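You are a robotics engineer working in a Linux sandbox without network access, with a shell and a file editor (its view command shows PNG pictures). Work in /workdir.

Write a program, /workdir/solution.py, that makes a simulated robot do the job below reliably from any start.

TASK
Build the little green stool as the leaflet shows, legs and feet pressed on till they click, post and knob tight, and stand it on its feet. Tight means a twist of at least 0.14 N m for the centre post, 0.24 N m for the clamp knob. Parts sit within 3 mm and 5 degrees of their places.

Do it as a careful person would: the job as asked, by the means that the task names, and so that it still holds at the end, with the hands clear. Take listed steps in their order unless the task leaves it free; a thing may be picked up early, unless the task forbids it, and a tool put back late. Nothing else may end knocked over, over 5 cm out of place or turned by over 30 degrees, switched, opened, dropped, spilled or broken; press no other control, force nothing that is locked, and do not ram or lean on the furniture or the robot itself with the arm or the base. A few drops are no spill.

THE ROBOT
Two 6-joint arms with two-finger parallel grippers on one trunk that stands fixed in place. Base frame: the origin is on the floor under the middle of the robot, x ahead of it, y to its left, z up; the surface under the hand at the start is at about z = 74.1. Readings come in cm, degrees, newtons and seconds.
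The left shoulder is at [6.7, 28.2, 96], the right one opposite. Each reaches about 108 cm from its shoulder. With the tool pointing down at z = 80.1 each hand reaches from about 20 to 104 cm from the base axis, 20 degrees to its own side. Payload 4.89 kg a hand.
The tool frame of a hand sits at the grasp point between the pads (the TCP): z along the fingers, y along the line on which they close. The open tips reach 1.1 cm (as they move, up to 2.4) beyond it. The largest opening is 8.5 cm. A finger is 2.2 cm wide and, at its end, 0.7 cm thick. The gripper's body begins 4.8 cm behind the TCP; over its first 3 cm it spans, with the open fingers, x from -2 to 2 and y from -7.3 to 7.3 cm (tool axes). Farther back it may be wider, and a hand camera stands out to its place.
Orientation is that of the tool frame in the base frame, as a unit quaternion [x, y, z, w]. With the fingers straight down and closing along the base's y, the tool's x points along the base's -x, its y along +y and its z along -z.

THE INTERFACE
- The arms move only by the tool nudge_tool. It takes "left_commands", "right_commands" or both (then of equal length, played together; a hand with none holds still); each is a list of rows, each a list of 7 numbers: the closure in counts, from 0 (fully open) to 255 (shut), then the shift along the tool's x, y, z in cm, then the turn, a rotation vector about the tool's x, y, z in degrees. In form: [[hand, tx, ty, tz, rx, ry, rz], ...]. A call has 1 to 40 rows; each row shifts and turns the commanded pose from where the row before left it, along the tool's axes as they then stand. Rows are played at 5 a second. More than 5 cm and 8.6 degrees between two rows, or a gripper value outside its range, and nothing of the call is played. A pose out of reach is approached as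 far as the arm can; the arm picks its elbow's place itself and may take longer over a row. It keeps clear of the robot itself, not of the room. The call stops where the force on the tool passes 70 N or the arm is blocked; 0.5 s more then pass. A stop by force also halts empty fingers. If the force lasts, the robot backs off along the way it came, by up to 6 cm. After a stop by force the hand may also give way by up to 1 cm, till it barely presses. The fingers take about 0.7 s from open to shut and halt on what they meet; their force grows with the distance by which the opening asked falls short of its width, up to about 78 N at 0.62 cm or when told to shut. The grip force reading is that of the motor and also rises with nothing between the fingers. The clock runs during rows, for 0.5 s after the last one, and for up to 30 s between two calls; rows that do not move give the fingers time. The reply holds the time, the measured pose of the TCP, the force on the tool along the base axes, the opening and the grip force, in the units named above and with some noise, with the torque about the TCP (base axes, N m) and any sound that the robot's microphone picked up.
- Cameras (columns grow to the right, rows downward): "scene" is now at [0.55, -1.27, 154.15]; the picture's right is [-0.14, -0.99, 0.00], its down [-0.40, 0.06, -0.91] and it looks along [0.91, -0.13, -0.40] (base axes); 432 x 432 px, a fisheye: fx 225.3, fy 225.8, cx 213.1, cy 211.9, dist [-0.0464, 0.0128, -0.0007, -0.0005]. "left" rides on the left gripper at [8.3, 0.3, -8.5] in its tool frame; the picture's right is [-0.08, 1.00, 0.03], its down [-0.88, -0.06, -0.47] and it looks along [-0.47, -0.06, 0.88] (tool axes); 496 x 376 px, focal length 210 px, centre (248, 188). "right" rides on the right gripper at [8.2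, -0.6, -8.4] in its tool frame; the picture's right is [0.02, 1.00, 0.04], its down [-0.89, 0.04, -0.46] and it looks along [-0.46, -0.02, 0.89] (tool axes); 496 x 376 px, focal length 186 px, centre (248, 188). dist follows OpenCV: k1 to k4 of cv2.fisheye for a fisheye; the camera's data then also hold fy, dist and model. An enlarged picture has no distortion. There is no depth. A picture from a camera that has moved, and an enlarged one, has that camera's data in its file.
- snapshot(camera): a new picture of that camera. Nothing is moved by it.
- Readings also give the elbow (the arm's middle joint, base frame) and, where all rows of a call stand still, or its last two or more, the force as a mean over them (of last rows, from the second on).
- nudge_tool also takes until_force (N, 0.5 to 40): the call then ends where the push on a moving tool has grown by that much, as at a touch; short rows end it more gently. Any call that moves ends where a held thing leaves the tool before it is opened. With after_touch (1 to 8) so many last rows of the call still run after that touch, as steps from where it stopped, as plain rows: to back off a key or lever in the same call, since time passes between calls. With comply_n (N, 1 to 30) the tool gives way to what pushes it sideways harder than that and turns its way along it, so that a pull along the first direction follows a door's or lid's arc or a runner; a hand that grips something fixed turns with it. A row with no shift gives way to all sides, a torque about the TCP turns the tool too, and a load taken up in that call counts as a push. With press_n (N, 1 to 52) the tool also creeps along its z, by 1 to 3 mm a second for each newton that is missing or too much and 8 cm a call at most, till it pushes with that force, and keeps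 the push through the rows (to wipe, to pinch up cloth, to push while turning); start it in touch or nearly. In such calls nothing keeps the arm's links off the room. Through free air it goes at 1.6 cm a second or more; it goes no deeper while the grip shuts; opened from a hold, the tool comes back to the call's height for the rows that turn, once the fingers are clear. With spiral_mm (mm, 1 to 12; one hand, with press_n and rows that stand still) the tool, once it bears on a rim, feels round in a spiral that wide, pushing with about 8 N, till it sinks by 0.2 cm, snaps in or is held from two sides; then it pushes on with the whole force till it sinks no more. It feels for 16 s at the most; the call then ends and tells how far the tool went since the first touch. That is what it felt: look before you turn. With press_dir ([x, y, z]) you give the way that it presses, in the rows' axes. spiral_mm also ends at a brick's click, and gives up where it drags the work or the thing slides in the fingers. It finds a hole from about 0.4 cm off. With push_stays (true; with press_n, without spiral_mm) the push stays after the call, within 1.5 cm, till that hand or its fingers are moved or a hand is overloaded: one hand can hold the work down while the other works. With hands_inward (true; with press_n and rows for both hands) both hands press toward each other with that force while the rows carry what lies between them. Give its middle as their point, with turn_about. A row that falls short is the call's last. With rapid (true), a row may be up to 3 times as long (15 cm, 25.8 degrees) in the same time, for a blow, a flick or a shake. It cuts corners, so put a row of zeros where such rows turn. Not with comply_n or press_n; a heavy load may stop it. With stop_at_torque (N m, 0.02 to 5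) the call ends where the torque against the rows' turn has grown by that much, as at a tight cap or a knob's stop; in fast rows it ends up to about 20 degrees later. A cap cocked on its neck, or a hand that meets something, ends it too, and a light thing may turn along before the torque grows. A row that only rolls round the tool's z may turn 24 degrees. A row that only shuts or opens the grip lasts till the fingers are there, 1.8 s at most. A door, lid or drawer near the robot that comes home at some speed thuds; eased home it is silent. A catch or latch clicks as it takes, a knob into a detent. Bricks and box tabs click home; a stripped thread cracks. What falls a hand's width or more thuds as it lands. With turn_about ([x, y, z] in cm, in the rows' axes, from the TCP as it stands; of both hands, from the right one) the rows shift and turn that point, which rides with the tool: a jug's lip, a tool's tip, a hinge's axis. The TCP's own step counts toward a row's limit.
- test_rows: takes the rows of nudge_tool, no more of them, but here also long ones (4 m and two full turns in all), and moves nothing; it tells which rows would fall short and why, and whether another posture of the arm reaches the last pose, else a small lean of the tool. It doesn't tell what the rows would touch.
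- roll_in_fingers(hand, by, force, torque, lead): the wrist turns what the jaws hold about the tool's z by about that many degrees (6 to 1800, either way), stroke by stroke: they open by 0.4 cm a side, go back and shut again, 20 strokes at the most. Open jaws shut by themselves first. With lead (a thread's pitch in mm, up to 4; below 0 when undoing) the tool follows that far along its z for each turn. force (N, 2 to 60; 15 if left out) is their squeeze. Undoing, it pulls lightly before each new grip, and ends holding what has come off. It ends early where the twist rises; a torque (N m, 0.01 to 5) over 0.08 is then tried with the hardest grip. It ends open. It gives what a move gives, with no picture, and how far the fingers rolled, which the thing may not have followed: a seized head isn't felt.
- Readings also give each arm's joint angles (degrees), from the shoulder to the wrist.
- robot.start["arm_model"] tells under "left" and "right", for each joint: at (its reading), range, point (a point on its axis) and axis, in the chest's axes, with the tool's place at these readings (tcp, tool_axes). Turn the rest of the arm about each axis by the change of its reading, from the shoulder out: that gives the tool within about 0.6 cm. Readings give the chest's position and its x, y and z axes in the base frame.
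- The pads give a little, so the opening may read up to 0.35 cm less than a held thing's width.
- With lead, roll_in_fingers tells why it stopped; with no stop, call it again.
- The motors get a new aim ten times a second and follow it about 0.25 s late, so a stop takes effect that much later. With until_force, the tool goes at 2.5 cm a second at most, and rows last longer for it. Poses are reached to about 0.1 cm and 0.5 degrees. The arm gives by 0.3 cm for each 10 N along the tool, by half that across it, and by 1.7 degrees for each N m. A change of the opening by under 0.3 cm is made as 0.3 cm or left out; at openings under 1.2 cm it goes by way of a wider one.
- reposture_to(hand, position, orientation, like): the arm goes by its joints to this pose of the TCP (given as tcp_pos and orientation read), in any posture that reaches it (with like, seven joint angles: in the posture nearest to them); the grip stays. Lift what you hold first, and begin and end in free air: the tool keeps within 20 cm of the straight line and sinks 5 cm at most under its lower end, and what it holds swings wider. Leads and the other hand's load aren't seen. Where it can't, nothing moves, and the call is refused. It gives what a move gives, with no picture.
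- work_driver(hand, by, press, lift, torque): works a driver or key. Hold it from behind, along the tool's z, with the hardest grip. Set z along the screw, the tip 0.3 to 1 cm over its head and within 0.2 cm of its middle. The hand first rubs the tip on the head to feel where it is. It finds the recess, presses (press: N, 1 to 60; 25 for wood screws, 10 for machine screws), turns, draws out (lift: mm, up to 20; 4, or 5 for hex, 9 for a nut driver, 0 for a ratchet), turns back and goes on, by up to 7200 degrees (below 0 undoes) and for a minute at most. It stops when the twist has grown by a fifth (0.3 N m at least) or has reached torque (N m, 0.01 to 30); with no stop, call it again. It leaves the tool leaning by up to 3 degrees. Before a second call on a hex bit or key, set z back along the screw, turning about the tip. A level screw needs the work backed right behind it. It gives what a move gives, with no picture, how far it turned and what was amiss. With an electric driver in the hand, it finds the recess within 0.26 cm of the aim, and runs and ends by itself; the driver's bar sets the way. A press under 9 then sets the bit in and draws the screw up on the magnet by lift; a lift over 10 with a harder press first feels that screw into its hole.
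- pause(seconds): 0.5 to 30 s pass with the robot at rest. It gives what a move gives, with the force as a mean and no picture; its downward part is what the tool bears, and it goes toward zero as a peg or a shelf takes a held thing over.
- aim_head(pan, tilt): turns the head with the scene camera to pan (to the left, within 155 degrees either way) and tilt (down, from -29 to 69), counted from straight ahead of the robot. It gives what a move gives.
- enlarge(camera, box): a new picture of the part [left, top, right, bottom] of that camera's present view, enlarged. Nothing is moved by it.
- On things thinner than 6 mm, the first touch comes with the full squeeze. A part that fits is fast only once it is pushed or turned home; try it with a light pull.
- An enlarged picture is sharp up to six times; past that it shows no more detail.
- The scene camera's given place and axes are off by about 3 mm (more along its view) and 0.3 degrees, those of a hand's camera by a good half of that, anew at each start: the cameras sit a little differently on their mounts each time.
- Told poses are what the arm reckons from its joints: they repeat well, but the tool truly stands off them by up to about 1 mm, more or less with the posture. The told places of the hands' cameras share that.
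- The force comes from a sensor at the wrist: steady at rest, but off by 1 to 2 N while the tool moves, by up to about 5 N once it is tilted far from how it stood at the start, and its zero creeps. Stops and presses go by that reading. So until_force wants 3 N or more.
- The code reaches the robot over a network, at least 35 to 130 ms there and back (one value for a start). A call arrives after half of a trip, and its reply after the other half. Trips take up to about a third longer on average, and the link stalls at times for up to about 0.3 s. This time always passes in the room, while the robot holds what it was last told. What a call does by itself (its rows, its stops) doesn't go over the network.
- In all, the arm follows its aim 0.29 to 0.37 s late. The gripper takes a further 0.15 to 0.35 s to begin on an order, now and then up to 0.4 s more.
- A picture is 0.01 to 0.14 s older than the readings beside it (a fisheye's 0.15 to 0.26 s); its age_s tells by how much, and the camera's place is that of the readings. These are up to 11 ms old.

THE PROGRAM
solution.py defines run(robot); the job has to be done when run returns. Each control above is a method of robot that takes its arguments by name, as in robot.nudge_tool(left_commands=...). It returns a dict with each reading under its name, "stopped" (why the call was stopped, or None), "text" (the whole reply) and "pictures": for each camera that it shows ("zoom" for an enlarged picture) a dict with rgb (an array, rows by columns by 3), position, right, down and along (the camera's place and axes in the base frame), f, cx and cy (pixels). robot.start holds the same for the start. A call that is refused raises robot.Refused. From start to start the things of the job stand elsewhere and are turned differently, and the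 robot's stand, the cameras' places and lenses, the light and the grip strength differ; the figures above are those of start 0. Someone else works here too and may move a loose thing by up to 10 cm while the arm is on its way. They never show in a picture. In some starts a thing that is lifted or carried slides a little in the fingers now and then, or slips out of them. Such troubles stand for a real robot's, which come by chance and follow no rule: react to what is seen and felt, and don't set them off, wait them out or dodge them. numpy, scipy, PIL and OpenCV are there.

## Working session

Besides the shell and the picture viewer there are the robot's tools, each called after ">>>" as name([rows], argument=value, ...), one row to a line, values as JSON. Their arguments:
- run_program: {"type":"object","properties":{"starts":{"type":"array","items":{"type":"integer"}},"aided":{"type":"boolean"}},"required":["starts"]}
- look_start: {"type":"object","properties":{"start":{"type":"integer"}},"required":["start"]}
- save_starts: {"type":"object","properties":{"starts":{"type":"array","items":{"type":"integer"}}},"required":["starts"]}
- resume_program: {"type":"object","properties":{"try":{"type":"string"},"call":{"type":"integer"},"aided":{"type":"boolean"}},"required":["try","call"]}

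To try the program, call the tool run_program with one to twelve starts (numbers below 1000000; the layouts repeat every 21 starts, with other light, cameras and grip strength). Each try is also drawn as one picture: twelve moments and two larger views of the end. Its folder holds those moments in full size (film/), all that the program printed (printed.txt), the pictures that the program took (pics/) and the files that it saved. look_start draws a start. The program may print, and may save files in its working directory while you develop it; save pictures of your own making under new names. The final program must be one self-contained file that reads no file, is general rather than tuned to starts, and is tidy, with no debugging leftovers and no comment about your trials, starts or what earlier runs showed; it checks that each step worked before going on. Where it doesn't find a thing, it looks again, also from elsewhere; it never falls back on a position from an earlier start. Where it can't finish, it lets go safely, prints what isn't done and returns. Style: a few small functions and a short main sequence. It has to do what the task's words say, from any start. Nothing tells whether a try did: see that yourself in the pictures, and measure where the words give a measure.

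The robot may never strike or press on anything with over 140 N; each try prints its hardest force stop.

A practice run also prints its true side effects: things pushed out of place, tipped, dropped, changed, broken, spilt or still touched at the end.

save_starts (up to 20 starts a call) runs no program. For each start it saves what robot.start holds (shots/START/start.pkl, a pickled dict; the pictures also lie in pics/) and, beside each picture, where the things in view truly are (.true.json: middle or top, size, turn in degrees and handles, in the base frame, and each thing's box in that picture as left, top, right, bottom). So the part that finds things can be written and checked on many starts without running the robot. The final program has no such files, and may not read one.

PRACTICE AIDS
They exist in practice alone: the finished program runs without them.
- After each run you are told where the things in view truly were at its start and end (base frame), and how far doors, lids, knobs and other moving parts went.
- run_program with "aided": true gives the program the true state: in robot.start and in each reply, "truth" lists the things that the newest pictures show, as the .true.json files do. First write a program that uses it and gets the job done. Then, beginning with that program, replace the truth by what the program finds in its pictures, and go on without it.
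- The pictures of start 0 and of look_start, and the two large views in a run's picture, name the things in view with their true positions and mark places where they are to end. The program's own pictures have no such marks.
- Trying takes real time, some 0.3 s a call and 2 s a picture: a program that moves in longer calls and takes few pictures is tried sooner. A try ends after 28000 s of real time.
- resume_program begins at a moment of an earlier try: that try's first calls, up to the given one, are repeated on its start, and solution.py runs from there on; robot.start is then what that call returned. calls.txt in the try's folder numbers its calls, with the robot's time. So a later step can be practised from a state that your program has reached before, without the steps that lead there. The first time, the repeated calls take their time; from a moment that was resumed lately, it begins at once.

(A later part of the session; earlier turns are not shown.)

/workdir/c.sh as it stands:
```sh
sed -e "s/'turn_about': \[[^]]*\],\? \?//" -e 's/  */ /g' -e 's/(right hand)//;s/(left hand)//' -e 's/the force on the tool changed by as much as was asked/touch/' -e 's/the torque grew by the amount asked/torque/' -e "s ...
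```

```bash
cd /workdir && cat src/70_bench.py && grep -n "PRINT\|== " runs/053_start96/log.txt | cut -c1-160
```

```text
# ---------------------------------------------------------------- the bench

VANTAGES = (82, 24, 108), (70, 34, 112), (88, 17, 112)
ROUGH = (2, 2, 1, 0, 0, 5)
BERTH = 11  # A thing may have been moved by nearly this much since it was seen.


class Bench:
    """What is known of the table and the things on it, and the looks that keep it up to date."""

    def __init__(self, rig):
        rig.call('aim_head', pan=0, tilt=42)
        self.rig, self.arms, self.vantages = rig, rig.arms, itertools.cycle(VANTAGES)
        self.scene, self.eyes = Camera(rig, 'scene'), {arm: Camera(rig, arm.name, arm) for arm in rig.arms}
        self.centre, self.table = np.array([82.0, -7.0, 75.0]), 74.1
        self.seat, self.fixed, self.loose, self.snags = Part('seat', pose(self.centre), 1.0), [], [], []
        self.calibrated, self.tight, self.stray, self.teetering = False, set(), None, []

    @property
    def others(self):
        return self.fixed + self.loose

    @property
    def things(self):
        return self.others + [self.seat] * all(load.kind != 'seat' for load in self.loads)

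    @property
    def loads(self):
        return [arm.held.carried(arm.pose) for arm in self.arms if arm.held]

    def lift(self, arm, T):
        """How far a pose has to be raised for the arm and its load to pass well clear of all things."""
        load = arm.held.carried(T).solids() if arm.held else []
        balls = np.vstack([arm.balls(T, arm.width)] + [np.insert(body[::3], 3, 0, axis=1) for body in load])
        floor = self.table + (4 if self.fixed else 17)
        tops = np.vstack([body for part in self.things if part.kind != 'leaflet' for body in part.solids()])
        tops = tops[tops[:, 2] > floor]
        beyond = np.linalg.norm(balls[:, None, :2] - tops[:, :2], axis=2) - balls[:, 3:] - BERTH
        heights = (tops[:, 2] - (1.2 if load else 0.4) * np.maximum(beyond, 0)).max(1, initial=floor)
        lack = (heights + 2.5 - balls @ (0, 0, 1, -1)).max()
        return lack * (lack > 0.5)

    def travel(self, goals):
        goals = {arm: goal for arm, goal in goals.items() if np.abs(arm.pose - goal).max() > 0.2}
        if goals:
            self.rig.play({arm: arm.travel_rows(goal, self.lift) for arm, goal in goals.items()})
        for arm, goal in goals.items():
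            arm.check(goal)

    def go(self, arm, goal):
        """Takes one hand to a pose, with the other out of its way."""
        if apart(arm.pose, goal) < 3 and np.abs(arm.pose - goal)[:3, :3].max() < 0.25:
            return arm.move(goal)
        self.travel({arm.other: arm.other.rest})
        self.travel({arm: goal})

    def park(self):
        self.travel({arm: arm.rest for arm in self.arms})

    def overview(self, vantage):
        """Views of the whole table, from the head and from both hands."""
        (x, y, z), middle = vantage, self.centre[1]
        lookouts = {arm: arm.drawn_in(pose([x, middle + y * arm.side, z], frame(0.45 * arm.side * Y - Z, arm.side * Y)))
                    for arm in self.arms}
        self.travel({arm: lookouts[arm] if arm.held else arm.rest for arm in self.arms})
        views = [self.scene.look(self.loads, [80, middle + 27 * arm.side, self.table], 33) for arm in self.arms]
        for arm in self.arms:
            arm.width = arm.width if arm.held else OPEN
        self.travel(lookouts)
        return views + [eye.look(self.loads) for eye in self.eyes.values()]

    def circle(self, point, *window):
        """Views of a point from all round."""
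        views = []
        for arm, yaws in zip(self.arms, ((70, -70), (-110, 0, 110))):
            for yaw in yaws:
                self.go(arm, arm.drawn_in(pose(point, turn(Z, yaw)) @ pose([-6, 0, 20 if yaw else 26], DOWN)))
                views.append(self.eyes[arm].look((), *window))
        return views

    def feel_table(self):
        """The table's height, from a touch on one of the seat's sockets."""
        obstacles = Obstacles(self.others)
        poses = [pose(self.seat.point([*socket, 3.6]) + TIPS * Z, turn(Z, yaw) @ DOWN)
                 for socket in SOCKETS for yaw in range(0, 360, 30)]
        arm, T = cheapest([(np.linalg.norm(T[:3, 3] - arm.base) / 20, arm, T) for T in poses for arm in self.arms],
                          lambda arm, T: obstacles.arm_cost(arm, [T, backed(T, 3)], 3), 'touch the seat')
        arm.width = 3.0
        self.go(arm, backed(T, 2.5))
        if not arm.feel(backed(T, -1.2), 5, 0.2):
            raise Failed('the seat was not felt where it was seen')
        height = self.table + arm.pose[2, 3] - T[2, 3] - 0.1
        arm.move(backed(T, 4))
        return height

    def calibrate(self):
        """Finds the seat, and by it the parts' size, the table's height and the cameras' errors."""
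        views = self.overview(next(self.vantages))
        guesses = Survey(views, self.table, 1.0).guesses('seat')
        if not guesses:
            raise Failed('the seat is not to be seen')
        seat = fit(guesses[0][1], views, ROUGH, 1.5, calibrate=True)
        views += self.circle(seat.middle)
        seat = fit(seat, views, ROUGH, calibrate=True)
        if seat.quality < 0.5:
            raise Failed('the views of the seat do not agree')
        self.seat, self.centre, self.table = seat, self.centre if self.fixed else seat.middle, seat.pose[2, 3]
        self.survey(VANTAGES[0])
        self.table = seat.pose[2, 3] = self.feel_table()
        self.seat = fit(seat, views, ON_TABLE, 0.6, calibrate=True)
        self.survey(VANTAGES[0])
        self.teetering = [part for part in self.loose for thing in self.fixed if teeters(part, thing)]
        self.calibrated = True

    def survey(self, vantage=None):
        """Finds everything on the table anew."""
        search = Survey(self.overview(vantage or next(self.vantages)), self.table, self.seat.scale)
        self.seat = search.find_seat(self.seat)
        if not self.calibrated:
            with search.without([self.seat]):
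                self.fixed = search.surroundings(self.centre)
        self.loose = search.find_loose(self.seat, self.fixed, [load.kind for load in self.loads])

    def take_stock(self):
        """Finds everything anew. A part that is due, but not plainly seen on the table, is sought on the seat."""
        self.survey()
        seat, kind = self.seat, self.seat.due
        plain = [part for part in self.loose
                 if part.kind == kind and part.quality > 0.22 and np.hypot(*(part.middle - seat.middle)[:2]) > 14]
        if kind and not self.loads and len(plain) < len(seat.vacant(kind)):
            views = self.circle(seat.centre, seat.point(5 * Z), 20)
            self.park()
            views.append(self.scene.look((), seat.point(5 * Z), 22))
            self.stray = Cloud(kind, views, seat, self.fixed + plain).find()
            if self.stray:
                self.loose = [part for part in self.loose if gap(part, self.stray) > 1.9] + [self.stray]

    def find(self, kind):
        """The loose parts of a kind, or only the stray one. They are looked for from several places if need be."""
        for _ in VANTAGES:
            parts = [part for part in self.loose if part.kind == kind]
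            if parts:
                return [self.stray] if self.stray in parts else parts
            self.survey()
        raise Failed(f'no {kind} is to be seen')

    def close_up(self, camera, part):
        """An enlarged view of a part, in which the other things of its colour are hidden."""
        radius = 2.3 + np.linalg.norm(np.vstack(part.bodies()) - part.centre, axis=1).max()
        others = self.others if part.kind == 'seat' else self.things + self.seat.fittings()
        alike = [other for other in others if other is not part and TINT.get(other.kind) is TINT[part.kind]]
        return camera.look(alike, part.centre, radius)

    def inspect(self, arm, part, grasp):
        """Two close looks at a part, on the way to taking it."""
        views, aside = [], backed(grasp, 14) @ pose(6 * Y * np.sign((arm.base - grasp[:3, 3]) @ grasp[:3, 1]))
        aside = arm.drawn_in(moved(aside, self.lift(arm, aside) * Z))
        for T in (aside, backed(grasp, 7.5)):
            self.go(arm, T)
            views.append(self.close_up(self.eyes[arm], part))
        seen = refined(part, views, 1.3)
        if fit(seen, views[1:], np.full(6, 0.02), 0.2).quality < 0.3:
            raise Failed(f'the {part.kind} is no longer where it was seen')
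        self.seat, *self.loose = (seen if known is part else known for known in [self.seat] + self.loose)
        return seen

    def review_load(self, arm, helpers=()):
        """Looks at how the load lies in the fingers."""
        load = arm.held.carried(arm.pose)
        views = [self.close_up(camera, load) for camera in (self.eyes[arm], self.scene, *helpers)]
        tilt, skew = (1, 0.1 + 10 * abs(arm.held.axis[1])) if load.kind in RODS else (0.3, 0.1)
        doubt = np.array((0.2, 0.2, 0.2, 2, 2, 2) if load.kind == 'brace' else (0.02, 0.12, 0.15, tilt, skew, 0))
        seen = fit(load, views, doubt, 0.8)
        for droop in (0, 20, -20, 40, -40, 60, -60):
            if not droop or (load.kind in RODS and seen.quality < 0.42):
                other = fit(arm.held.carried(arm.pose @ pose(axes=turn(Y, droop))), views, 7 * doubt, 2.2)
                seen = other if other.quality > seen.quality + 0.06 + abs(droop) / 500 else seen
        if seen.quality > 0.32:
            arm.held = seen.carried(inverse(arm.pose))

    def seat_views(self, arm):
        return [self.eyes[arm].look(self.loads), self.scene.look(self.loads, self.seat.centre, 18)]

    def review_seat(self, arm):
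        """Looks at where the seat is now, past a hand and its load."""
        seat = refined(self.seat, self.seat_views(arm), 1.5)
        if seat.quality < 0.3:
            raise Failed('the seat is no longer where it was seen')
        self.seat = seat
66:== mount post real 63
68:== pick real 63
88:== set_down real 85
93:== pick real 93
112:== hand_over real 109
129:== line_up real 129
154:== tighten post real 163
183:== mount leg real 225
185:== pick real 225
204:== hand_over real 243
221:== line_up real 262
239:== mount leg real 285
241:== pick real 285
260:== hand_over real 303
277:== line_up real 323
294:== mount leg real 345
296:== pick real 345
313:== set_down real 363
318:== pick real 372
337:== line_up real 389
353:== mount leg real 410
355:== pick real 410
373:== hand_over real 425
390:== line_up real 446
408:== mount brace real 470
410:== pick real 471
428:== line_up real 491
443:== mount knob real 510
444:== pick real 510
463:== line_up real 527
485:== line_up real 576
507:== line_up real 622
529:PRINT Mishap: the knob did not go on.
530:== free_hands real 668
543:== mount knob real 677
547:== set_down real 679
553:== pick real 691
575:== set_down real 710
580:== pick real 726
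598:== set_down real 748
603:== pick real 763
621:== line_up real 780
644:== tighten knob real 826
647:PRINT Mishap: the fingers did not get round the knob.
648:== free_hands real 832
663:== tighten knob real 842
667:PRINT Mishap: the fingers did not get round the knob.
668:== free_hands real 850
683:== tighten knob real 859
687:PRINT Mishap: the fingers did not get round the knob.
688:== free_hands real 868
703:== tighten knob real 878
707:PRINT Mishap: the fingers did not get round the knob.
708:== free_hands real 885
723:== tighten knob real 895
727:PRINT Mishap: the fingers did not get round the knob.
728:== free_hands real 903
743:== tighten knob real 913
747:PRINT Mishap: the fingers did not get round the knob.
748:== free_hands real 921
763:== tighten knob real 931
820:== mount foot real 1143
822:== pick real 1143
844:== line_up real 1173
859:== push_top real 1221
868:== mount foot real 1234
870:== pick real 1234
890:== line_up real 1259
905:== push_top real 1282
914:== mount foot real 1295
916:== pick real 1295
931:PRINT Mishap: the fingers met something beside the foot.
932:== free_hands real 1313
945:== mount foot real 1324
947:== pick real 1324
968:== line_up real 1351
982:== push_top real 1369
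991:== mount foot real 1382
992:== pick real 1382
1012:== line_up real 1400
1026:== push_top real 1416
1035:== quarter_turn real 1432
1055:== quarter_turn real 1473
1076:PRINT Mishap: the seat is not to be seen.
1077:== free_hands real 1536
1079:== free_hands real 1541
1080:PRINT The stool is built and stands on its feet.
```

View /workdir/runs/053_start96/film.png

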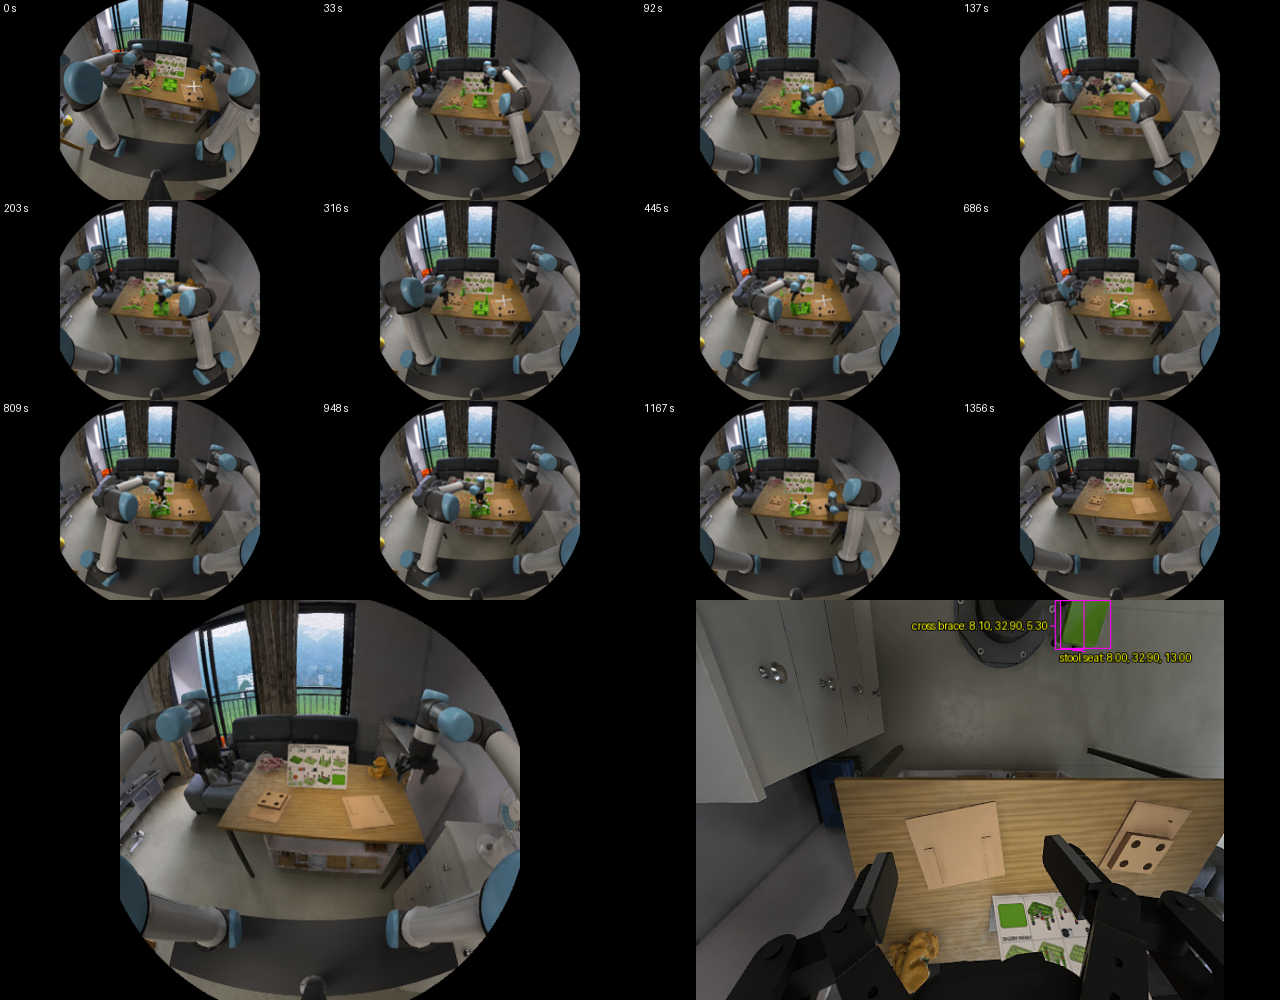

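```bash
cd /workdir && sed -n '1035,1082p' runs/053_start96/log.txt | sh c.sh 230; ls runs/053_start96 | tail -30; ls runs/053_start96/film
```

```text
== quarter_turn real 1432
 #751 t1274 R16 [47.94, -32.98, 119.9] F[-0.5, 0.3, 0.4] Mz-0.01 op0.0/45 q7=-6
 #752 t1280 L25 [61.7, 3.34, 81.49] F[-1.8, 0.9, -2.9] Mz-0.14 op4.82/0 q7=-152
SEAT seat [75.42 -2.6 74.42] ax[-0. -0. 1.] q0.53
 #755 t1283 {until_force: 6} L13 [67.26, 4.34, 78.98] F[-1.3, 0.4, -2.7] Mz-0.08 op4.82/0 q7=-155
 #756 t1286 L1 [67.31, 4.37, 79.15] F[1.0, 0.6, 1.9] Mz-0.13 op2.84/76 q7=-155 heard: pop
 #757 t1292 L29 [75.03, 5.95, 89.51] F[2.4, 1.6, -2.6] Mz-0.07 op2.84/75 q7=-136
 #758 t1296 {until_force: 7} L13 [75.04, 6.0, 87.47] F[2.6, 0.1, 0.9] Mz-0.13 op2.84/76 q7=-136 stopped in row 13 : touch
 #759 t1297 L1 [75.03, 5.99, 87.48] F[2.3, 0.0, -0.3] Mz-0.08 op4.68/0 q7=-136
 #760 t1299 L8 [77.24, 7.77, 91.85] F[2.0, 0.0, -1.0] Mz-0.1 op4.68/0 q7=-137
 #761 t1305 L27 [48.03, 33.11, 119.96] F[-0.6, 1.1, -0.2] Mz0.0 op4.68/0 q7=-6
 #764 t1309 L14 [82.03, 20.06, 108.0] F[-1.6, 2.5, -0.8] Mz-0.08 op8.53/0 q7=-76 R14 [82.01, -27.91, 108.03] F[0.0, 0.1, -1.0] Mz0.0 op8.53/0 q7=-81
SURVEY table 72.58 scale 0.986 
 seat [77.05 -3.09 81.36] ax[ 0.75 0.65 -0.1 ] q0.66
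== quarter_turn real 1473
 #767 t1313 R14 [48.0, -32.99, 120.04] F[-0.2, 0.2, -0.4] Mz-0.01 op8.53/0 q7=-6
 #768 t1316 L10 [77.67, -2.78, 95.15] F[-0.4, 0.7, -0.4] Mz0.03 op4.82/0 q7=-28
SEAT seat [76.95 -3.01 81.37] ax[ 0.76 0.65 -0.1 ] q0.75
 #771 t1319 {until_force: 6} L11 [77.19, -3.0, 90.11] F[0.0, 0.5, -0.1] Mz0.04 op4.82/0 q7=-28
 #772 t1320 L1 [77.17, -2.98, 90.12] F[-1.6, 2.6, 2.0] Mz-0.01 op2.41/75 q7=-28
 #773 t1324 L16 [75.5, -12.6, 95.24] F[2.6, 0.0, -6.1] Mz-0.13 op2.41/75 q7=4
 #774 t1328 {until_force: 7} L14 [75.57, -12.61, 92.91] F[2.8, -0.2, -4.3] Mz-0.09 op2.41/75 q7=4 stopped in row 14 : touch
 #775 t1330 {press_n: 6} L7 [77.14, -8.14, 93.85] F[1.5, -3.2, 5.4] Mz-0.32 op2.41/75 q7=-4
 #776 t1332 {press_n: 6} L7 [78.77, -3.56, 93.75] F[2.1, -2.9, 2.2] Mz-0.5 op2.41/75 q7=-15
 #777 t1334 {press_n: 6} L7 [80.33, 0.93, 92.67] F[4.7, -3.0, -0.9] Mz-0.52 op2.41/75 q7=-31
 #778 t1336 L1 [80.35, 0.95, 92.67] F[4.8, -1.1, -2.2] Mz-0.6 op4.21/0 q7=-31
 #779 t1342 L22 [84.46, 12.49, 88.86] F[5.2, -1.1, -3.5] Mz-0.62 op4.25/1 q7=-43
 #780 t1346 L16 [47.93, 33.11, 119.97] F[0.2, 0.2, -0.4] Mz0.01 op4.21/0 q7=-6 heard: thud, thud, thud, thud
 #783 t1350 L14 [82.07, 20.18, 108.01] F[-2.4, 2.2, -0.6] Mz-0.13 op8.53/0 q7=-75 R14 [82.01, -27.81, 107.96] F[-0.1, 0.4, -1.3] Mz-0.01 op8.53/0 q7=-81
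PRINT Mishap: the seat is not to be seen.
== free_hands real 1536
 #786 t1356 L14 [47.94, 33.03, 119.99] F[0.0, 0.3, -0.4] Mz0.01 op8.53/0 q7=-6 R14 [47.97, -33.04, 119.93] F[0.0, 0.1, 0.2] Mz-0.02 op8.53/0 q7=-6
== free_hands real 1541
PRINT The stool is built and stands on its feet.
v0458_load.jpg
v0461_seat.jpg
v0470_fast.jpg
v0483_survey.jpg
v0494_survey.jpg
v0505_survey.jpg
v0516_survey.jpg
v0527_survey.jpg
v0538_survey.jpg
v0600_seen.jpg
v0611_load.jpg
v0614_load.jpg
v0616_seat.jpg
v0634_seen.jpg
v0645_load.jpg
v0648_load.jpg
v0650_seat.jpg
v0668_seen.jpg
v0683_survey.jpg
v0688_seen.jpg
v0699_load.jpg
v0702_load.jpg
v0704_seat.jpg
v0721_seen.jpg
v0732_load.jpg
v0735_load.jpg
v0737_seat.jpg
v0754_seat.jpg
v0766_survey.jpg
v0770_seat.jpg
00_0s.png
01_33s.png
02_92s.png
03_137s.png
04_203s.png
05_316s.png
06_445s.png
07_686s.png
08_809s.png
09_948s.png
10_1167s.png
11_1356s.png
```

```bash
cd /workdir && cat src/20_arms.py && cat src/60_planning.py
```

```text
# ---------------------------------------------------------------- the arms

OPEN = 8.5
STIFFNESS = 19.0
ARM_REACH = 80.5
ROLL_LIMIT = 168.0


class Arm:
    """One arm. The right one is reckoned as the mirror image of the left."""

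    def __init__(self, rig, name, side):
        self.rig, self.name, self.side = rig, name, side
        self.mirror = np.diag([1.0, side, 1.0, 1.0])
        self.base = np.array([6.0, 42.0 * side, 96.0])
        self.rest = pose([48, 33 * side, 120], DOWN)
        self.width, self.held, self.zero = OPEN, None, np.zeros(2)

    @property
    def other(self):
        return self.rig.right if self is self.rig.left else self.rig.left

    def reading(self, what):
        return np.array(self.rig.state[f'{self.name}_{what}'])

    @property
    def pose(self):
        return pose(self.reading('tcp_pos'), Rotation.from_quat(self.reading('orientation')).as_matrix())

    def posture(self, T):
        """The swivel and wrist angles for a pose, and the places of the three wrist joints."""
        T = self.mirror @ moved(T, -self.base) @ self.mirror
        last = T[:3, 3] - 24.2 * T[:3, 2]
        swivel = heading(last) + np.degrees(np.arcsin(13.4 / max(np.hypot(*last[:2]), 13.5)))
        plane = turn(Z, swivel)
        R = plane.T @ T[:3, :3] @ DOWN
        pitch = np.arctan2(R[0, 2], R[2, 2])
        wrist = np.degrees([pitch, -np.arcsin(np.clip(R[1, 2], -1, 1)), np.arctan2(R[1, 0], R[1, 1])])
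        middle = last - plane @ [10 * np.cos(pitch), 0, -10 * np.sin(pitch)]
        joints = np.array([middle + 13.4 * plane[:, 1], middle, last])
        return np.array([swivel, *wrist]), joints * [1, self.side, 1] + self.base

    def reaches(self, T, spare=0.0):
        (_, pitch, lean, roll), joints = self.posture(T)
        stretch = np.linalg.norm(joints[0] - self.base)
        return (25 < stretch < ARM_REACH - spare and abs(roll) < ROLL_LIMIT - 2 * spare
                and abs(lean) < 70 and abs(pitch) < 80)

    def balls(self, T, width):
        """Balls that fill the hand, the wrist and the end of the forearm."""
        joints = self.posture(T)[1]
        forearm = joints[0] + np.outer((8, 16, 24), unit(self.base - joints[0]))
        centres = np.vstack([joints, joints[:2].mean(0), forearm])
        return np.vstack([hand_balls(T, width), np.insert(centres, 3, 7, axis=1)])

    def oriented(self, angles):
        swivel, pitch, lean, roll = angles
        R = turn(Z, swivel) @ turn(Y, pitch) @ turn(X, lean) @ turn(Z, roll) @ DOWN
        return self.mirror[:3, :3] @ R @ self.mirror[:3, :3]

    def rolls(self, T, roll):
        """Poses from this one on, in which only the wrist rolls, up to this angle."""
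        *others, first = self.posture(T)[0]
        return [pose(T[:3, 3], self.oriented([*others, a]))
                for a in np.linspace(first, roll, int(abs(roll - first) / 22) + 2)]

    def unwound(self, T):
        """The pose, or the same with the fingers swapped, whichever needs less roll of the wrist."""
        return min((T, T @ pose(axes=turn(Z, 180))), key=lambda T: abs(self.posture(T)[0][3]))

    def drawn_in(self, T):
        """The pose, moved toward the shoulder until the arm is long enough."""
        for _ in range(80):
            out = self.posture(T)[1][0] - self.base
            if np.linalg.norm(out) < ARM_REACH:
                break
            T = moved(T, -0.5 * unit(out * [1, 1, 0]))
        return T

    def way(self, goal, lift):
        """Poses that lead to the goal without winding up the wrist, each raised by as much as lift asks."""
        def raised(T):
            return self.drawn_in(moved(T, lift(self, T) * Z))

        start, end = raised(self.pose), raised(goal)
        first, last = self.posture(start)[0], self.posture(end)[0]
        shift = end[:3, 3] - start[:3, 3]
        count = int(max(np.linalg.norm(shift) / 4.4, angle(start[:3, 2], end[:3, 2]) / 5.5)) + 1
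        roll = last[3] - first[3] + last[0] - first[0]
        early = np.array([0, 0, 0, roll - np.clip(roll, -5 * count, 5 * count)])
        across = [pose(start[:3, 3] + f * shift, self.oriented((1 - f) * (first + early) + f * last))
                  for f in np.linspace(0, 1, count + 1)[1:]]
        return [*map(raised, self.rolls(start, first[3] + early[3]) + across), goal]

    def row(self, shift=(0, 0, 0), spin=(0, 0, 0)):
        return [float(v) for v in (np.clip(255 * (1 - self.width / OPEN), 0, 255), *shift, *spin)]

    def rows(self, poses, step=4.6, start=None):
        rows, A = [], self.pose if start is None else start
        for B in poses:
            shift = B[:3, 3] - A[:3, 3]
            spin = Rotation.from_matrix(A[:3, :3].T @ B[:3, :3]).as_rotvec(degrees=True)
            length, size = np.linalg.norm(shift), np.linalg.norm(spin)
            if length < 1e-4 and np.abs(spin[:2]).max() < 1e-3 and size < 23:
                rows += [self.row(spin=spin * Z)] * int(size > 0.01)
            else:
                count = int(max(length / step, size / 8.2)) + 1
                rows += [self.row(shift / count @ A[:3, :3] @ turn(spin, size * i / count), spin / count)
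                         for i in range(count)]
            A = B
        return rows or [self.row()]

    def play(self, rows, **options):
        return self.rig.play({self: rows}, **options)

    def check(self, goal):
        if apart(self.pose, goal) > 1.2 or np.abs(self.pose - goal)[:3, :3].max() > 0.08:
            raise Failed(f'the {self.name} hand did not get to its place')

    def move(self, *poses, step=2.0):
        self.play(self.rows(poses, step) + [self.row()])
        self.check(poses[-1])

    def travel_rows(self, goal, lift):
        way = self.way(goal, lift)
        return self.rows(way[:-1]) + self.rows([goal], 2.0, way[-2]) + [self.row()]

    def feel(self, goal, force=5.0, step=0.3):
        """Goes toward the goal, and tells whether a touch stopped it."""
        return self.play(self.rows([goal], step), until_force=force)

    def grip(self, width=0.0):
        self.width = width
        self.play([self.row()])
        return self.reading('opening')

    @property
    def strain(self):
        """The upward force on the tool, and the twist about the vertical."""
        return np.array([self.reading('contact_force')[2], self.reading('moment')[2]]) - self.zero

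    def tare(self):
        self.play([self.row()] * 2)
        self.zero = self.zero + self.strain

    def press(self, force, rows=None, **options):
        """Presses downward, through these rows or standing still."""
        return self.play(rows or [self.row()] * 8, press_n=force, press_dir=(-self.pose[2, :3]).tolist(), **options)

    def rise(self, height):
        self.play([self.row(height * self.pose[2, :3])] + [self.row()] * 3)

    def ease(self):
        self.rise(max(self.strain[0] - 1, 0) / STIFFNESS)

    @property
    def empty(self):
        return self.reading('opening') < 1 or self.reading('gripper_force') < 3

    def release(self):
        self.held = None
        self.grip(min(self.reading('opening') + 1.8, OPEN))


class Rig:
    """The robot, with its newest readings and a count of the clicks that it heard."""

    def __init__(self, robot):
        self.robot, self.state, self.clicks = robot, dict(robot.start), 0
        self.left, self.right = self.arms = Arm(self, 'left', 1), Arm(self, 'right', -1)

    def call(self, name, **arguments):
        try:
            reply = getattr(self.robot, name)(**arguments)
        except self.robot.Refused as refusal:
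            raise Failed(f'{name} was refused: {refusal}') from refusal
        self.state.update(reply)
        self.clicks += sum(line.startswith('heard') and ('snap' in line or 'click' in line)
                           for line in reply['text'].splitlines())
        for arm in self.arms:
            if arm.held and arm.empty:
                kind, arm.held = arm.held.kind, None
                raise Failed(f'the {kind} slipped out of the {arm.name} hand')
        return reply

    def play(self, rows, **options):
        """Plays rows for one arm or both, and tells whether something stopped them."""
        count = max(map(len, rows.values()))
        rows = {f'{arm.name}_commands': own + [arm.row()] * (count - len(own)) for arm, own in rows.items()}
        return any(self.call('nudge_tool', **{key: own[i:i + 40] for key, own in rows.items()}, **options)['stopped']
                   for i in range(0, count, 40))

# ---------------------------------------------------------------- planning

TIPS = 2.26
# For a grip from above: the heights of the fingertips and of the grip's middle on the part.
GRIP = dict(seat=(2.45, 3.2), brace=(0.2, 0.8), post=(4.2, 5.8), leg=(9.8, 12.0), knob=(0.3, 1.25), foot=(0.35, 1.3))
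WIDTH = dict(seat=4.05, brace=3.9, post=2.55, leg=3.0, knob=3.35, foot=3.35)
SLACK = 1.8
SLANT = dict(seat=0, brace=25, post=10, leg=25, knob=10, foot=27)


def cheapest(options, surcharge, wanted):
    """Of options (cost, ...), the one whose cost and surcharge add up to the least."""
    best, least = None, np.inf
    for cost, *option in sorted(options, key=lambda option: option[0]):
        if cost >= least:
            break
        cost += surcharge(*option)
        if cost < least:
            best, least = option, cost
    if best is None:
        raise Failed(f'there is no way to {wanted}')
    return best


class Obstacles(Hulls):
    """Things to keep clear of."""

    def __init__(self, parts):
        super().__init__(body for part in parts for body in part.solids())

    def cost(self, balls):
        margin = (self.clearance(balls[:, :3]) - balls[:, 3]).min()
        return 5 * max(1 - margin, 0) ** 2 if margin > -0.8 else np.inf

    def arm_cost(self, arm, poses, width):
        """What it costs an arm to pass through these poses: nothing where it has room."""
        if not all(arm.reaches(T, 0.3) for T in poses):
            return np.inf
        rolls = np.array([arm.posture(T)[0][3] for T in poses])
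        if np.any(np.abs(np.diff(rolls)) > 120):
            return np.inf
        return np.abs(rolls).max() / 600 + self.cost(np.vstack([arm.balls(T, width) for T in poses]))


def ring_grasps(brace):
    """Ways to take the brace across one of its upper rings, however it is tilted."""
    found = []
    for socket, skew, way in itertools.product(SOCKETS, (0, 35, -35), (Y, -Y)):
        ring, across = brace.point([*socket, 0.7]), brace.pose[:3, :3] @ turn(Z, heading(socket) + skew) @ way
        down = np.cross(across, np.cross(across, Z))
        if ring[2] > brace.middle[2] - 1.5:
            found.append((1 + abs(skew) / 30 + angle(down, -Z) / 20, pose(ring, frame(down, np.cross(across, down))),
                          np.clip(ring[2] - brace.middle[2], 0.5, 1.3)))
    return found


def straight_grasps(part):
    """Ways to take a part from straight above: cost, the grip's middle, how far the tips may go past it."""
    kind = part.kind
    if not part.upright and kind != 'brace':
        down = np.cross(part.axis, np.cross(part.axis, Z))
        shares = (0.3, 0.17, 0.4, 0.5, 0.7, 0.87) if kind in RODS else (0.5,)
        return [(3 * abs(share - 0.3) + 0.2 * (way > 0),
                 pose(part.point(share * LENGTH[kind] * Z), frame(down, way * part.axis)), WIDTH[kind] / 2 - 0.25)
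                for share in shares for way in (-1, 1)]
    part, (tips, middle) = part if part.axis[2] > 0 else part.reversed(), GRIP[kind]
    spots = [(0, (0, 0), yaw) for yaw in range(0, 360, 180 if kind == 'brace' else 20) if part.upright]
    if kind == 'seat':
        spots = [(1, at[:2], yaw) for at in part.vacant('leg') for yaw in heading(at) + np.arange(-45, 315, 45)]
    found = [(cost, pose(part.point([*spot, middle]), part.pose[:3, :3] @ turn(Z, yaw) @ DOWN), middle - tips)
             for cost, spot, yaw in spots]
    stack = [fitting for fitting in part.fittings() if fitting.kind in ('post', 'brace', 'knob')]
    found += straight_grasps(stack[-1]) if stack and stack[-1].kind != 'brace' else []
    return found + (ring_grasps(part) if kind == 'brace' else [])


def straddles(kind, lying):
    """Ways to set the open fingers about a part: cost, skew, shift to one side, opening."""
    ways = [(0, 0), (0, 0.55), (0, -0.55)]
    if lying and kind in RODS:
        ways += [(0, 1.2), (0, -1.2), (22, 0), (-22, 0), (42, 0), (-42, 0), (52, 0), (-52, 0)]
    found = [(abs(skew) / 7 + 2.5 * aside ** 2, skew, aside, min(WIDTH[kind] + SLACK + abs(skew) / 13, OPEN))
             for skew, aside in ways]
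    if kind in CAPS:  # For tight spots: barely open, and also end to end.
        found += [(3 + abs(skew) / 20, skew, 0, (WIDTH if skew < 45 else LENGTH)[kind] + 0.7)
                  for skew in ((0, 20, -20, 75, 90, 105) if lying else (0,))]
    return found


def grasps(part):
    """Ways to close on a part, straight or slanted: cost, the tool's pose, the opening."""
    found, straight, lying = [], straight_grasps(part), part.kind != 'brace' and not part.upright
    pitches = (0, 9, -9, 20, -20, 32, -32, 44, -44) + (55, -55) * (lying and part.kind in RODS)
    leans = (0, 8, -8, 16, -16) if lying else (0,)
    for pitch, lean, (toll, skew, aside, width) in itertools.product(pitches, leans, straddles(part.kind, lying)):
        R = turn(Z, skew) @ turn(Y, pitch) @ turn(X, lean)
        dip = np.abs(R[2, :2]) @ (1.1, width / 2 + 0.7)
        found += [(cost + toll + abs(pitch) / 15 + abs(lean) / 8,
                   middle @ pose(axes=R) @ pose([0, aside, (depth - dip) / R[2, 2] - TIPS]), width)
                  for cost, middle, depth in straight if depth - dip > (0.33 if lying else 0.15)]
    return found


def gripped(part, T, askew=0.0):
    """The part in the tool's frame, once the pads have brought it to their middle and left it at most so askew."""
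    held = part.carried(inverse(T))
    if part.kind in ('seat', 'brace'):
        return held if held.axis[2] < 0 else held.reversed()
    if abs(held.axis[1]) > 0.8:
        return held.at(pose(held.middle * (1, 0, 1), frame(held.axis * Y, X)) @ pose(-Z * LENGTH[part.kind] / 2))
    along = (1.5 * Z - held.pose[:3, 3]) @ held.axis
    axis = unit(np.clip(held.axis, (-1, -askew, -1), (1, askew, 1)))
    return held.at(pose((held.pose[:3, 3] + along * held.axis) * (1, 0, 1) - along * axis, frame(axis, Y)))


def fitting_poses(held, place):
    """Poses of the tool that bring what it holds to a place on the seat."""
    return [place @ pose(axes=turn(Z, yaw)) @ inverse(held.pose)
            for yaw in range(0, 360, 180 if held.kind == 'brace' else 15)]


def can_fit(arm, held, places):
    spare = 1 + 0.85 * angle(held.axis, -Z) * (held.kind in ('post', 'knob'))
    centred = held.kind != 'brace' or np.hypot(*held.middle[:2]) < 2
    return centred and angle(held.axis, -Z) < SLANT[held.kind] and any(
        arm.reaches(moved(T, 5 * Z), spare) for place in places for T in fitting_poses(held, place))


def second_grasps(held):
    """Poses, in this tool's frame, in which the other hand can take a post or leg over.

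    It takes one held crosswise by its upper end, and one held by its lower end crosswise.
    """
    slant, width, options = angle(held.axis, -Z), WIDTH[held.kind], []
    if 57 < slant < 125 and held.kind in RODS:
        tips, middle = GRIP[held.kind]
        options = [backed(pose(held.point(middle * Z), frame(-held.axis, Y) @ turn(Y, pitch)), end - middle + TIPS)
                   for pitch in (0, 18, -18) for end in np.linspace(tips, LENGTH[held.kind], 6)[:3]]
    elif slant > 150 and held.kind in RODS:
        across = frame(np.cross(held.axis, Y), held.axis)
        options = [backed(pose(held.point(share * LENGTH[held.kind] * Z), across), 1.2) for share in (0.5, 0.65)]
    own = hand_balls(np.eye(4), 2.0)

    def room(other):
        return (np.linalg.norm(own[:, None, :3] - other[:, :3], axis=2) - own[:, 3:] - other[:, 3]).min()

    return [T for T in options if room(hand_balls(T, width + SLACK)) > 0.25]


def choose_grasp(arms, parts, things, places):
    """One of the parts, and an arm, a pose and an opening to take it with, so that it is soon ready to be fitted."""
    obstacles = {part: Obstacles([thing for thing in things if thing is not part] + part.fittings()) for part in parts}

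    def surcharge(part, arm, T, width):
        cost = obstacles[part].arm_cost(arm, [moved(T, 0.9 * Z), backed(T, 4), backed(T, 7.5)], width)
        if cost == np.inf or not places:
            return cost
        closing = np.arange(min(WIDTH[part.kind], width - 0.7), width, 0.5)
        cost = max(cost, obstacles[part].cost(np.vstack([hand_balls(moved(T, 0.9 * Z), w) for w in closing])))
        held = gripped(part, T)
        if can_fit(arm, held, places):
            return cost
        swung = held.carried(moved(T, Z)).point(np.outer((0, 0.5, 1), Z) * LENGTH[part.kind])
        cost += min(obstacles[part].cost(np.insert(swung, 3, 0.5, axis=1)), 25)
        seconds = second_grasps(held)
        if any(can_fit(arm.other, gripped(held, second), places) for second in seconds):
            return cost + 0.7 + 3 / len(seconds)
        return cost + 6 + angle(held.axis, -Z) / 6 * (part.kind not in RODS)

    present = {arm: arm.pose for arm in arms}
    options = [(cost + np.hypot(*(T[:2, 3] - arm.base[:2])) / 50 + min(np.abs(T - present[arm])[:3, :3].max(), 0.3),
                part, arm, T, width) for part in parts for cost, T, width in grasps(part) for arm in arms]
    return cheapest(options, surcharge, f'take a {parts[0].kind}')


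class Landing(Obstacles):
    """The bare part of the table, as a place to set things down on."""

    SPOTS = GRID[::3, ::3]

    def __init__(self, parts):
        super().__init__(parts)
        table = next(part for part in parts if part.kind == 'table')
        top = np.pad(footprint(table.bodies())[1:-1, 1:-1], 1)
        bare = top * (1 - footprint([body for part in parts if part is not table for body in part.solids()]))
        self.free, self.inland = (CELL * ndimage.distance_transform_edt(area)[::3, ::3] for area in (bare, top))
        self.height = table.middle[2]

    def distance(self, point):
        return np.linalg.norm(self.SPOTS - point[:2], axis=2)

    def put(self, part, spot):
        rise = self.height - np.vstack(part.solids())[:, 2].min()
        return part.carried(pose([*(spot - part.centre[:2]), rise]))

    def places(self, part, toll):
        """Good spots for the part as it is turned, each with its cost; toll is a map of further costs."""
        shape = footprint(part.solids(), part.centre[:2] - 18, (109, 109))
        room = cv2.erode(self.free, np.uint8(shape[::3, ::3]))
        cost = toll + 6 * ramp(room, 6, 0) ** 2 + 0.1 * np.maximum(22 - self.inland, 0) + 1e3 * (room < 1.2)
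        chosen = (cost == ndimage.minimum_filter(cost, 3)) | ~(np.indices(cost.shape) % 4).any(0)
        return [(cost[i, j], self.SPOTS[i, j]) for i, j in np.argwhere((cost < 1e3) & chosen)]


def choose_spot(arm, held, start, others):
    """The pose of the tool that sets its load down, as near to upright as can be and in good reach."""
    landing, options, (left, right) = Landing(others), [], arm.rig.arms
    crosswise = 52 < angle(held.axis, -Z) < (149 if held.kind in RODS else 142)
    lying = held.kind != 'brace' and (crosswise or abs(held.axis[1]) > 0.1)
    up = unit(held.axis * held.axis[2] - Z) if lying else -held.axis * np.sign(held.axis[2])
    width = WIDTH[held.kind] + SLACK

    def hindrance(T, back=5):
        sprawl = ramp(abs(arm.posture(T)[1][0, 1]), 58, 90)  # The room beside the table is not known.
        return 10 * sprawl + landing.arm_cost(arm, [moved(T, Z), moved(T, 5 * Z), backed(T, back)], width)

    def surcharge(T):
        if not lying or held.kind not in CAPS:
            return hindrance(T)
        cap = held.carried(T)  # It is to be taken up again from the side of its closed end.
        return hindrance(T) + min(hindrance(backed(pose(cap.middle, frame(-1.15 * cap.axis - Z, x)), 1.3), 11)
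                                  for x in (Z, -Z))

    for askew, yaw in itertools.product((0, 0.5, 1.2) if up[2] > -0.9 else (0,), range(0, 360, 10)):
        axes = turn(Z, yaw) @ frame(up - askew * Z, X).T
        part = landing.put(held.carried(pose(axes=axes)), (0, 0))
        shoulders = [(0.4, arm.base)] if held.kind != 'seat' else [(0.25, left.base)] + [
            (0.4, right.base - socket) for socket in SOCKETS @ part.pose[:3, :2].T]
        toll = sum(weight * np.maximum(landing.distance(shoulder) - 84, 0) for weight, shoulder in shoulders)
        toll += landing.distance(held.carried(start).centre) / 50 + angle(axes[:, 0], start[:3, 0]) / 150
        options += [(cost + 12 * askew, moved(part.pose @ inverse(held.pose), [*spot, 0]))
                    for cost, spot in landing.places(part, toll)]
    return cheapest(options, surcharge, f'set the {held.kind} down')[0]


def choose_meeting(giver, second, seat, others):
    """The giver's pose for a hand-over beside the seat, with both hands leaning inward alike."""
    landing, leaflet = Landing(others), Obstacles([part for part in others if part.kind == 'leaflet'])
    own = frame(Z + second[:3, 2], Z - second[:3, 2])
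    middle = pose(axes=frame(-Z, -giver.side * Y) @ own.T) @ pose(-second[:3, 3] / 2)
    away = landing.distance(seat.middle)
    cost = (3 * ramp(away, 23, 12) + 3 * ramp(landing.inland, 22, 6) + 0.5 * ramp(landing.free, 5, 0)
            + (away + landing.distance(giver.pose[:3, 3]) + np.abs(landing.SPOTS[..., 1])) / 80)
    options = [(cost[i, j], moved(middle, [*landing.SPOTS[i, j], landing.height])) for i, j in np.argwhere(cost < 5)]

    def surcharge(T):
        return sum(leaflet.arm_cost(arm, [moved(grasp, 9 * Z), backed(moved(grasp, 26 * Z), 9)], 5)
                   for arm, grasp in ((giver, T), (giver.other, giver.other.unwound(T @ second))))

    return cheapest(options[::5], surcharge, 'bring the hands together')[0]


def rolling(stool, side):
    """The stool in six stages as it rolls onto its feet, about the two that are not on this side."""
    pivot, axis = stool.point(15.45 * Z - side * (10.05, 7.55, 0)), np.cross(Z, stool.axis)
    return [stool.carried(pose(pivot, turn(axis, a)) @ pose(-pivot)) for a in np.linspace(0, angle(stool.axis, -Z), 6)]


def guiding(rolled, grip):
    """The tool's poses along a roll. From the fourth stage on the stool tips by itself, and the hand turns no more."""
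    poses = [stage.pose @ grip for stage in rolled]
    return poses[:4] + [pose(T[:3, 3], poses[3][:3, :3]) for T in poses[4:]]


def stool_grips(stool, side):
    """Poses on the stool in which a hand takes it from this side: by a leg while it is upside down, else by the rim."""
    if stool.upright:
        return [backed(pose(np.array([*socket, 5.9]) * stool.scale, frame(-side - 0.577 * Z, Z)), 1.1)
                for socket in SOCKETS if socket @ side[:2] > 0]
    rim = (side * (11.4, 8.9, 0) + 1.1 * Z) * stool.scale
    return [pose(rim, turn(Z, slant) @ frame(-side, way * np.cross(side, Z)))
            for slant in (0, 25, -25) for way in (1, -1)]


def choose_quarter_turn(arms, stool, others):
    """How to lay the stool on its side, or to get it from there onto its feet.

    Returns an arm, its grip, and the stages through which it carries the stool and then rolls it.
    """
    landing, options, up, shares = Landing(others), [], stool.pose[2, :3], np.linspace(0, 1, 13)
    sides, tilt = ((Y, -Y), 0.096) if stool.upright else ([np.round(up)], 0.47)

    def course(turning, rolled, shift, lift):
        return ([stage.carried(pose(share * shift + lift * Z)) for share, stage in zip(shares, turning)],
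                [stage.carried(pose(shift)) for stage in rolled])

    def surcharge(arm, grip, *plan):
        carried, rolled = course(*plan)
        poses = [stage.pose @ grip for stage in [stool, *carried]] + guiding(rolled, grip)
        cost = landing.arm_cost(arm, [backed(poses[-1], 5), *poses[::-1], backed(poses[0], 5)], 5)
        return cost if cost == np.inf else cost + landing.cost(
            np.insert(np.vstack([body[::5] for stage in carried for body in stage.solids()]), 3, 0.8, axis=1))

    for side, yaw in itertools.product(sides, range(-150, 151, 30)):
        axis, size = np.cross(side - tilt * Z, up), angle(side - tilt * Z, up)
        axes = [turn(Z, share * yaw) @ stool.pose[:3, :3] @ turn(axis, share * size) for share in shares]
        turning = [landing.put(stool.at(pose(axes=R)), stool.centre[:2]) for R in axes]
        rolled = turning[-1:] if stool.upright else rolling(turning[-1], side)
        holds = list(itertools.product(arms, stool_grips(stool, side), (2, 5)))
        remote = np.minimum(*(landing.distance(arm.base + 7 * rolled[-1].axis) for arm in arms))
        toll = landing.distance(stool.centre) / 15 + 3 * ramp(remote, 80, 95) * stool.upright
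        options += [(cost + abs(yaw) / 100 + lift / 2 + angle(grip[:3, 2], -side) / 50, arm, grip, turning, rolled,
                     np.append(spot - rolled[-1].centre[:2], 0), lift)
                    for cost, spot in landing.places(rolled[-1], toll) if cost < 10 for arm, grip, lift in holds]
    arm, grip, *plan = cheapest(options, surcharge, 'turn the stool over')
    return arm, grip, *course(*plan)
```

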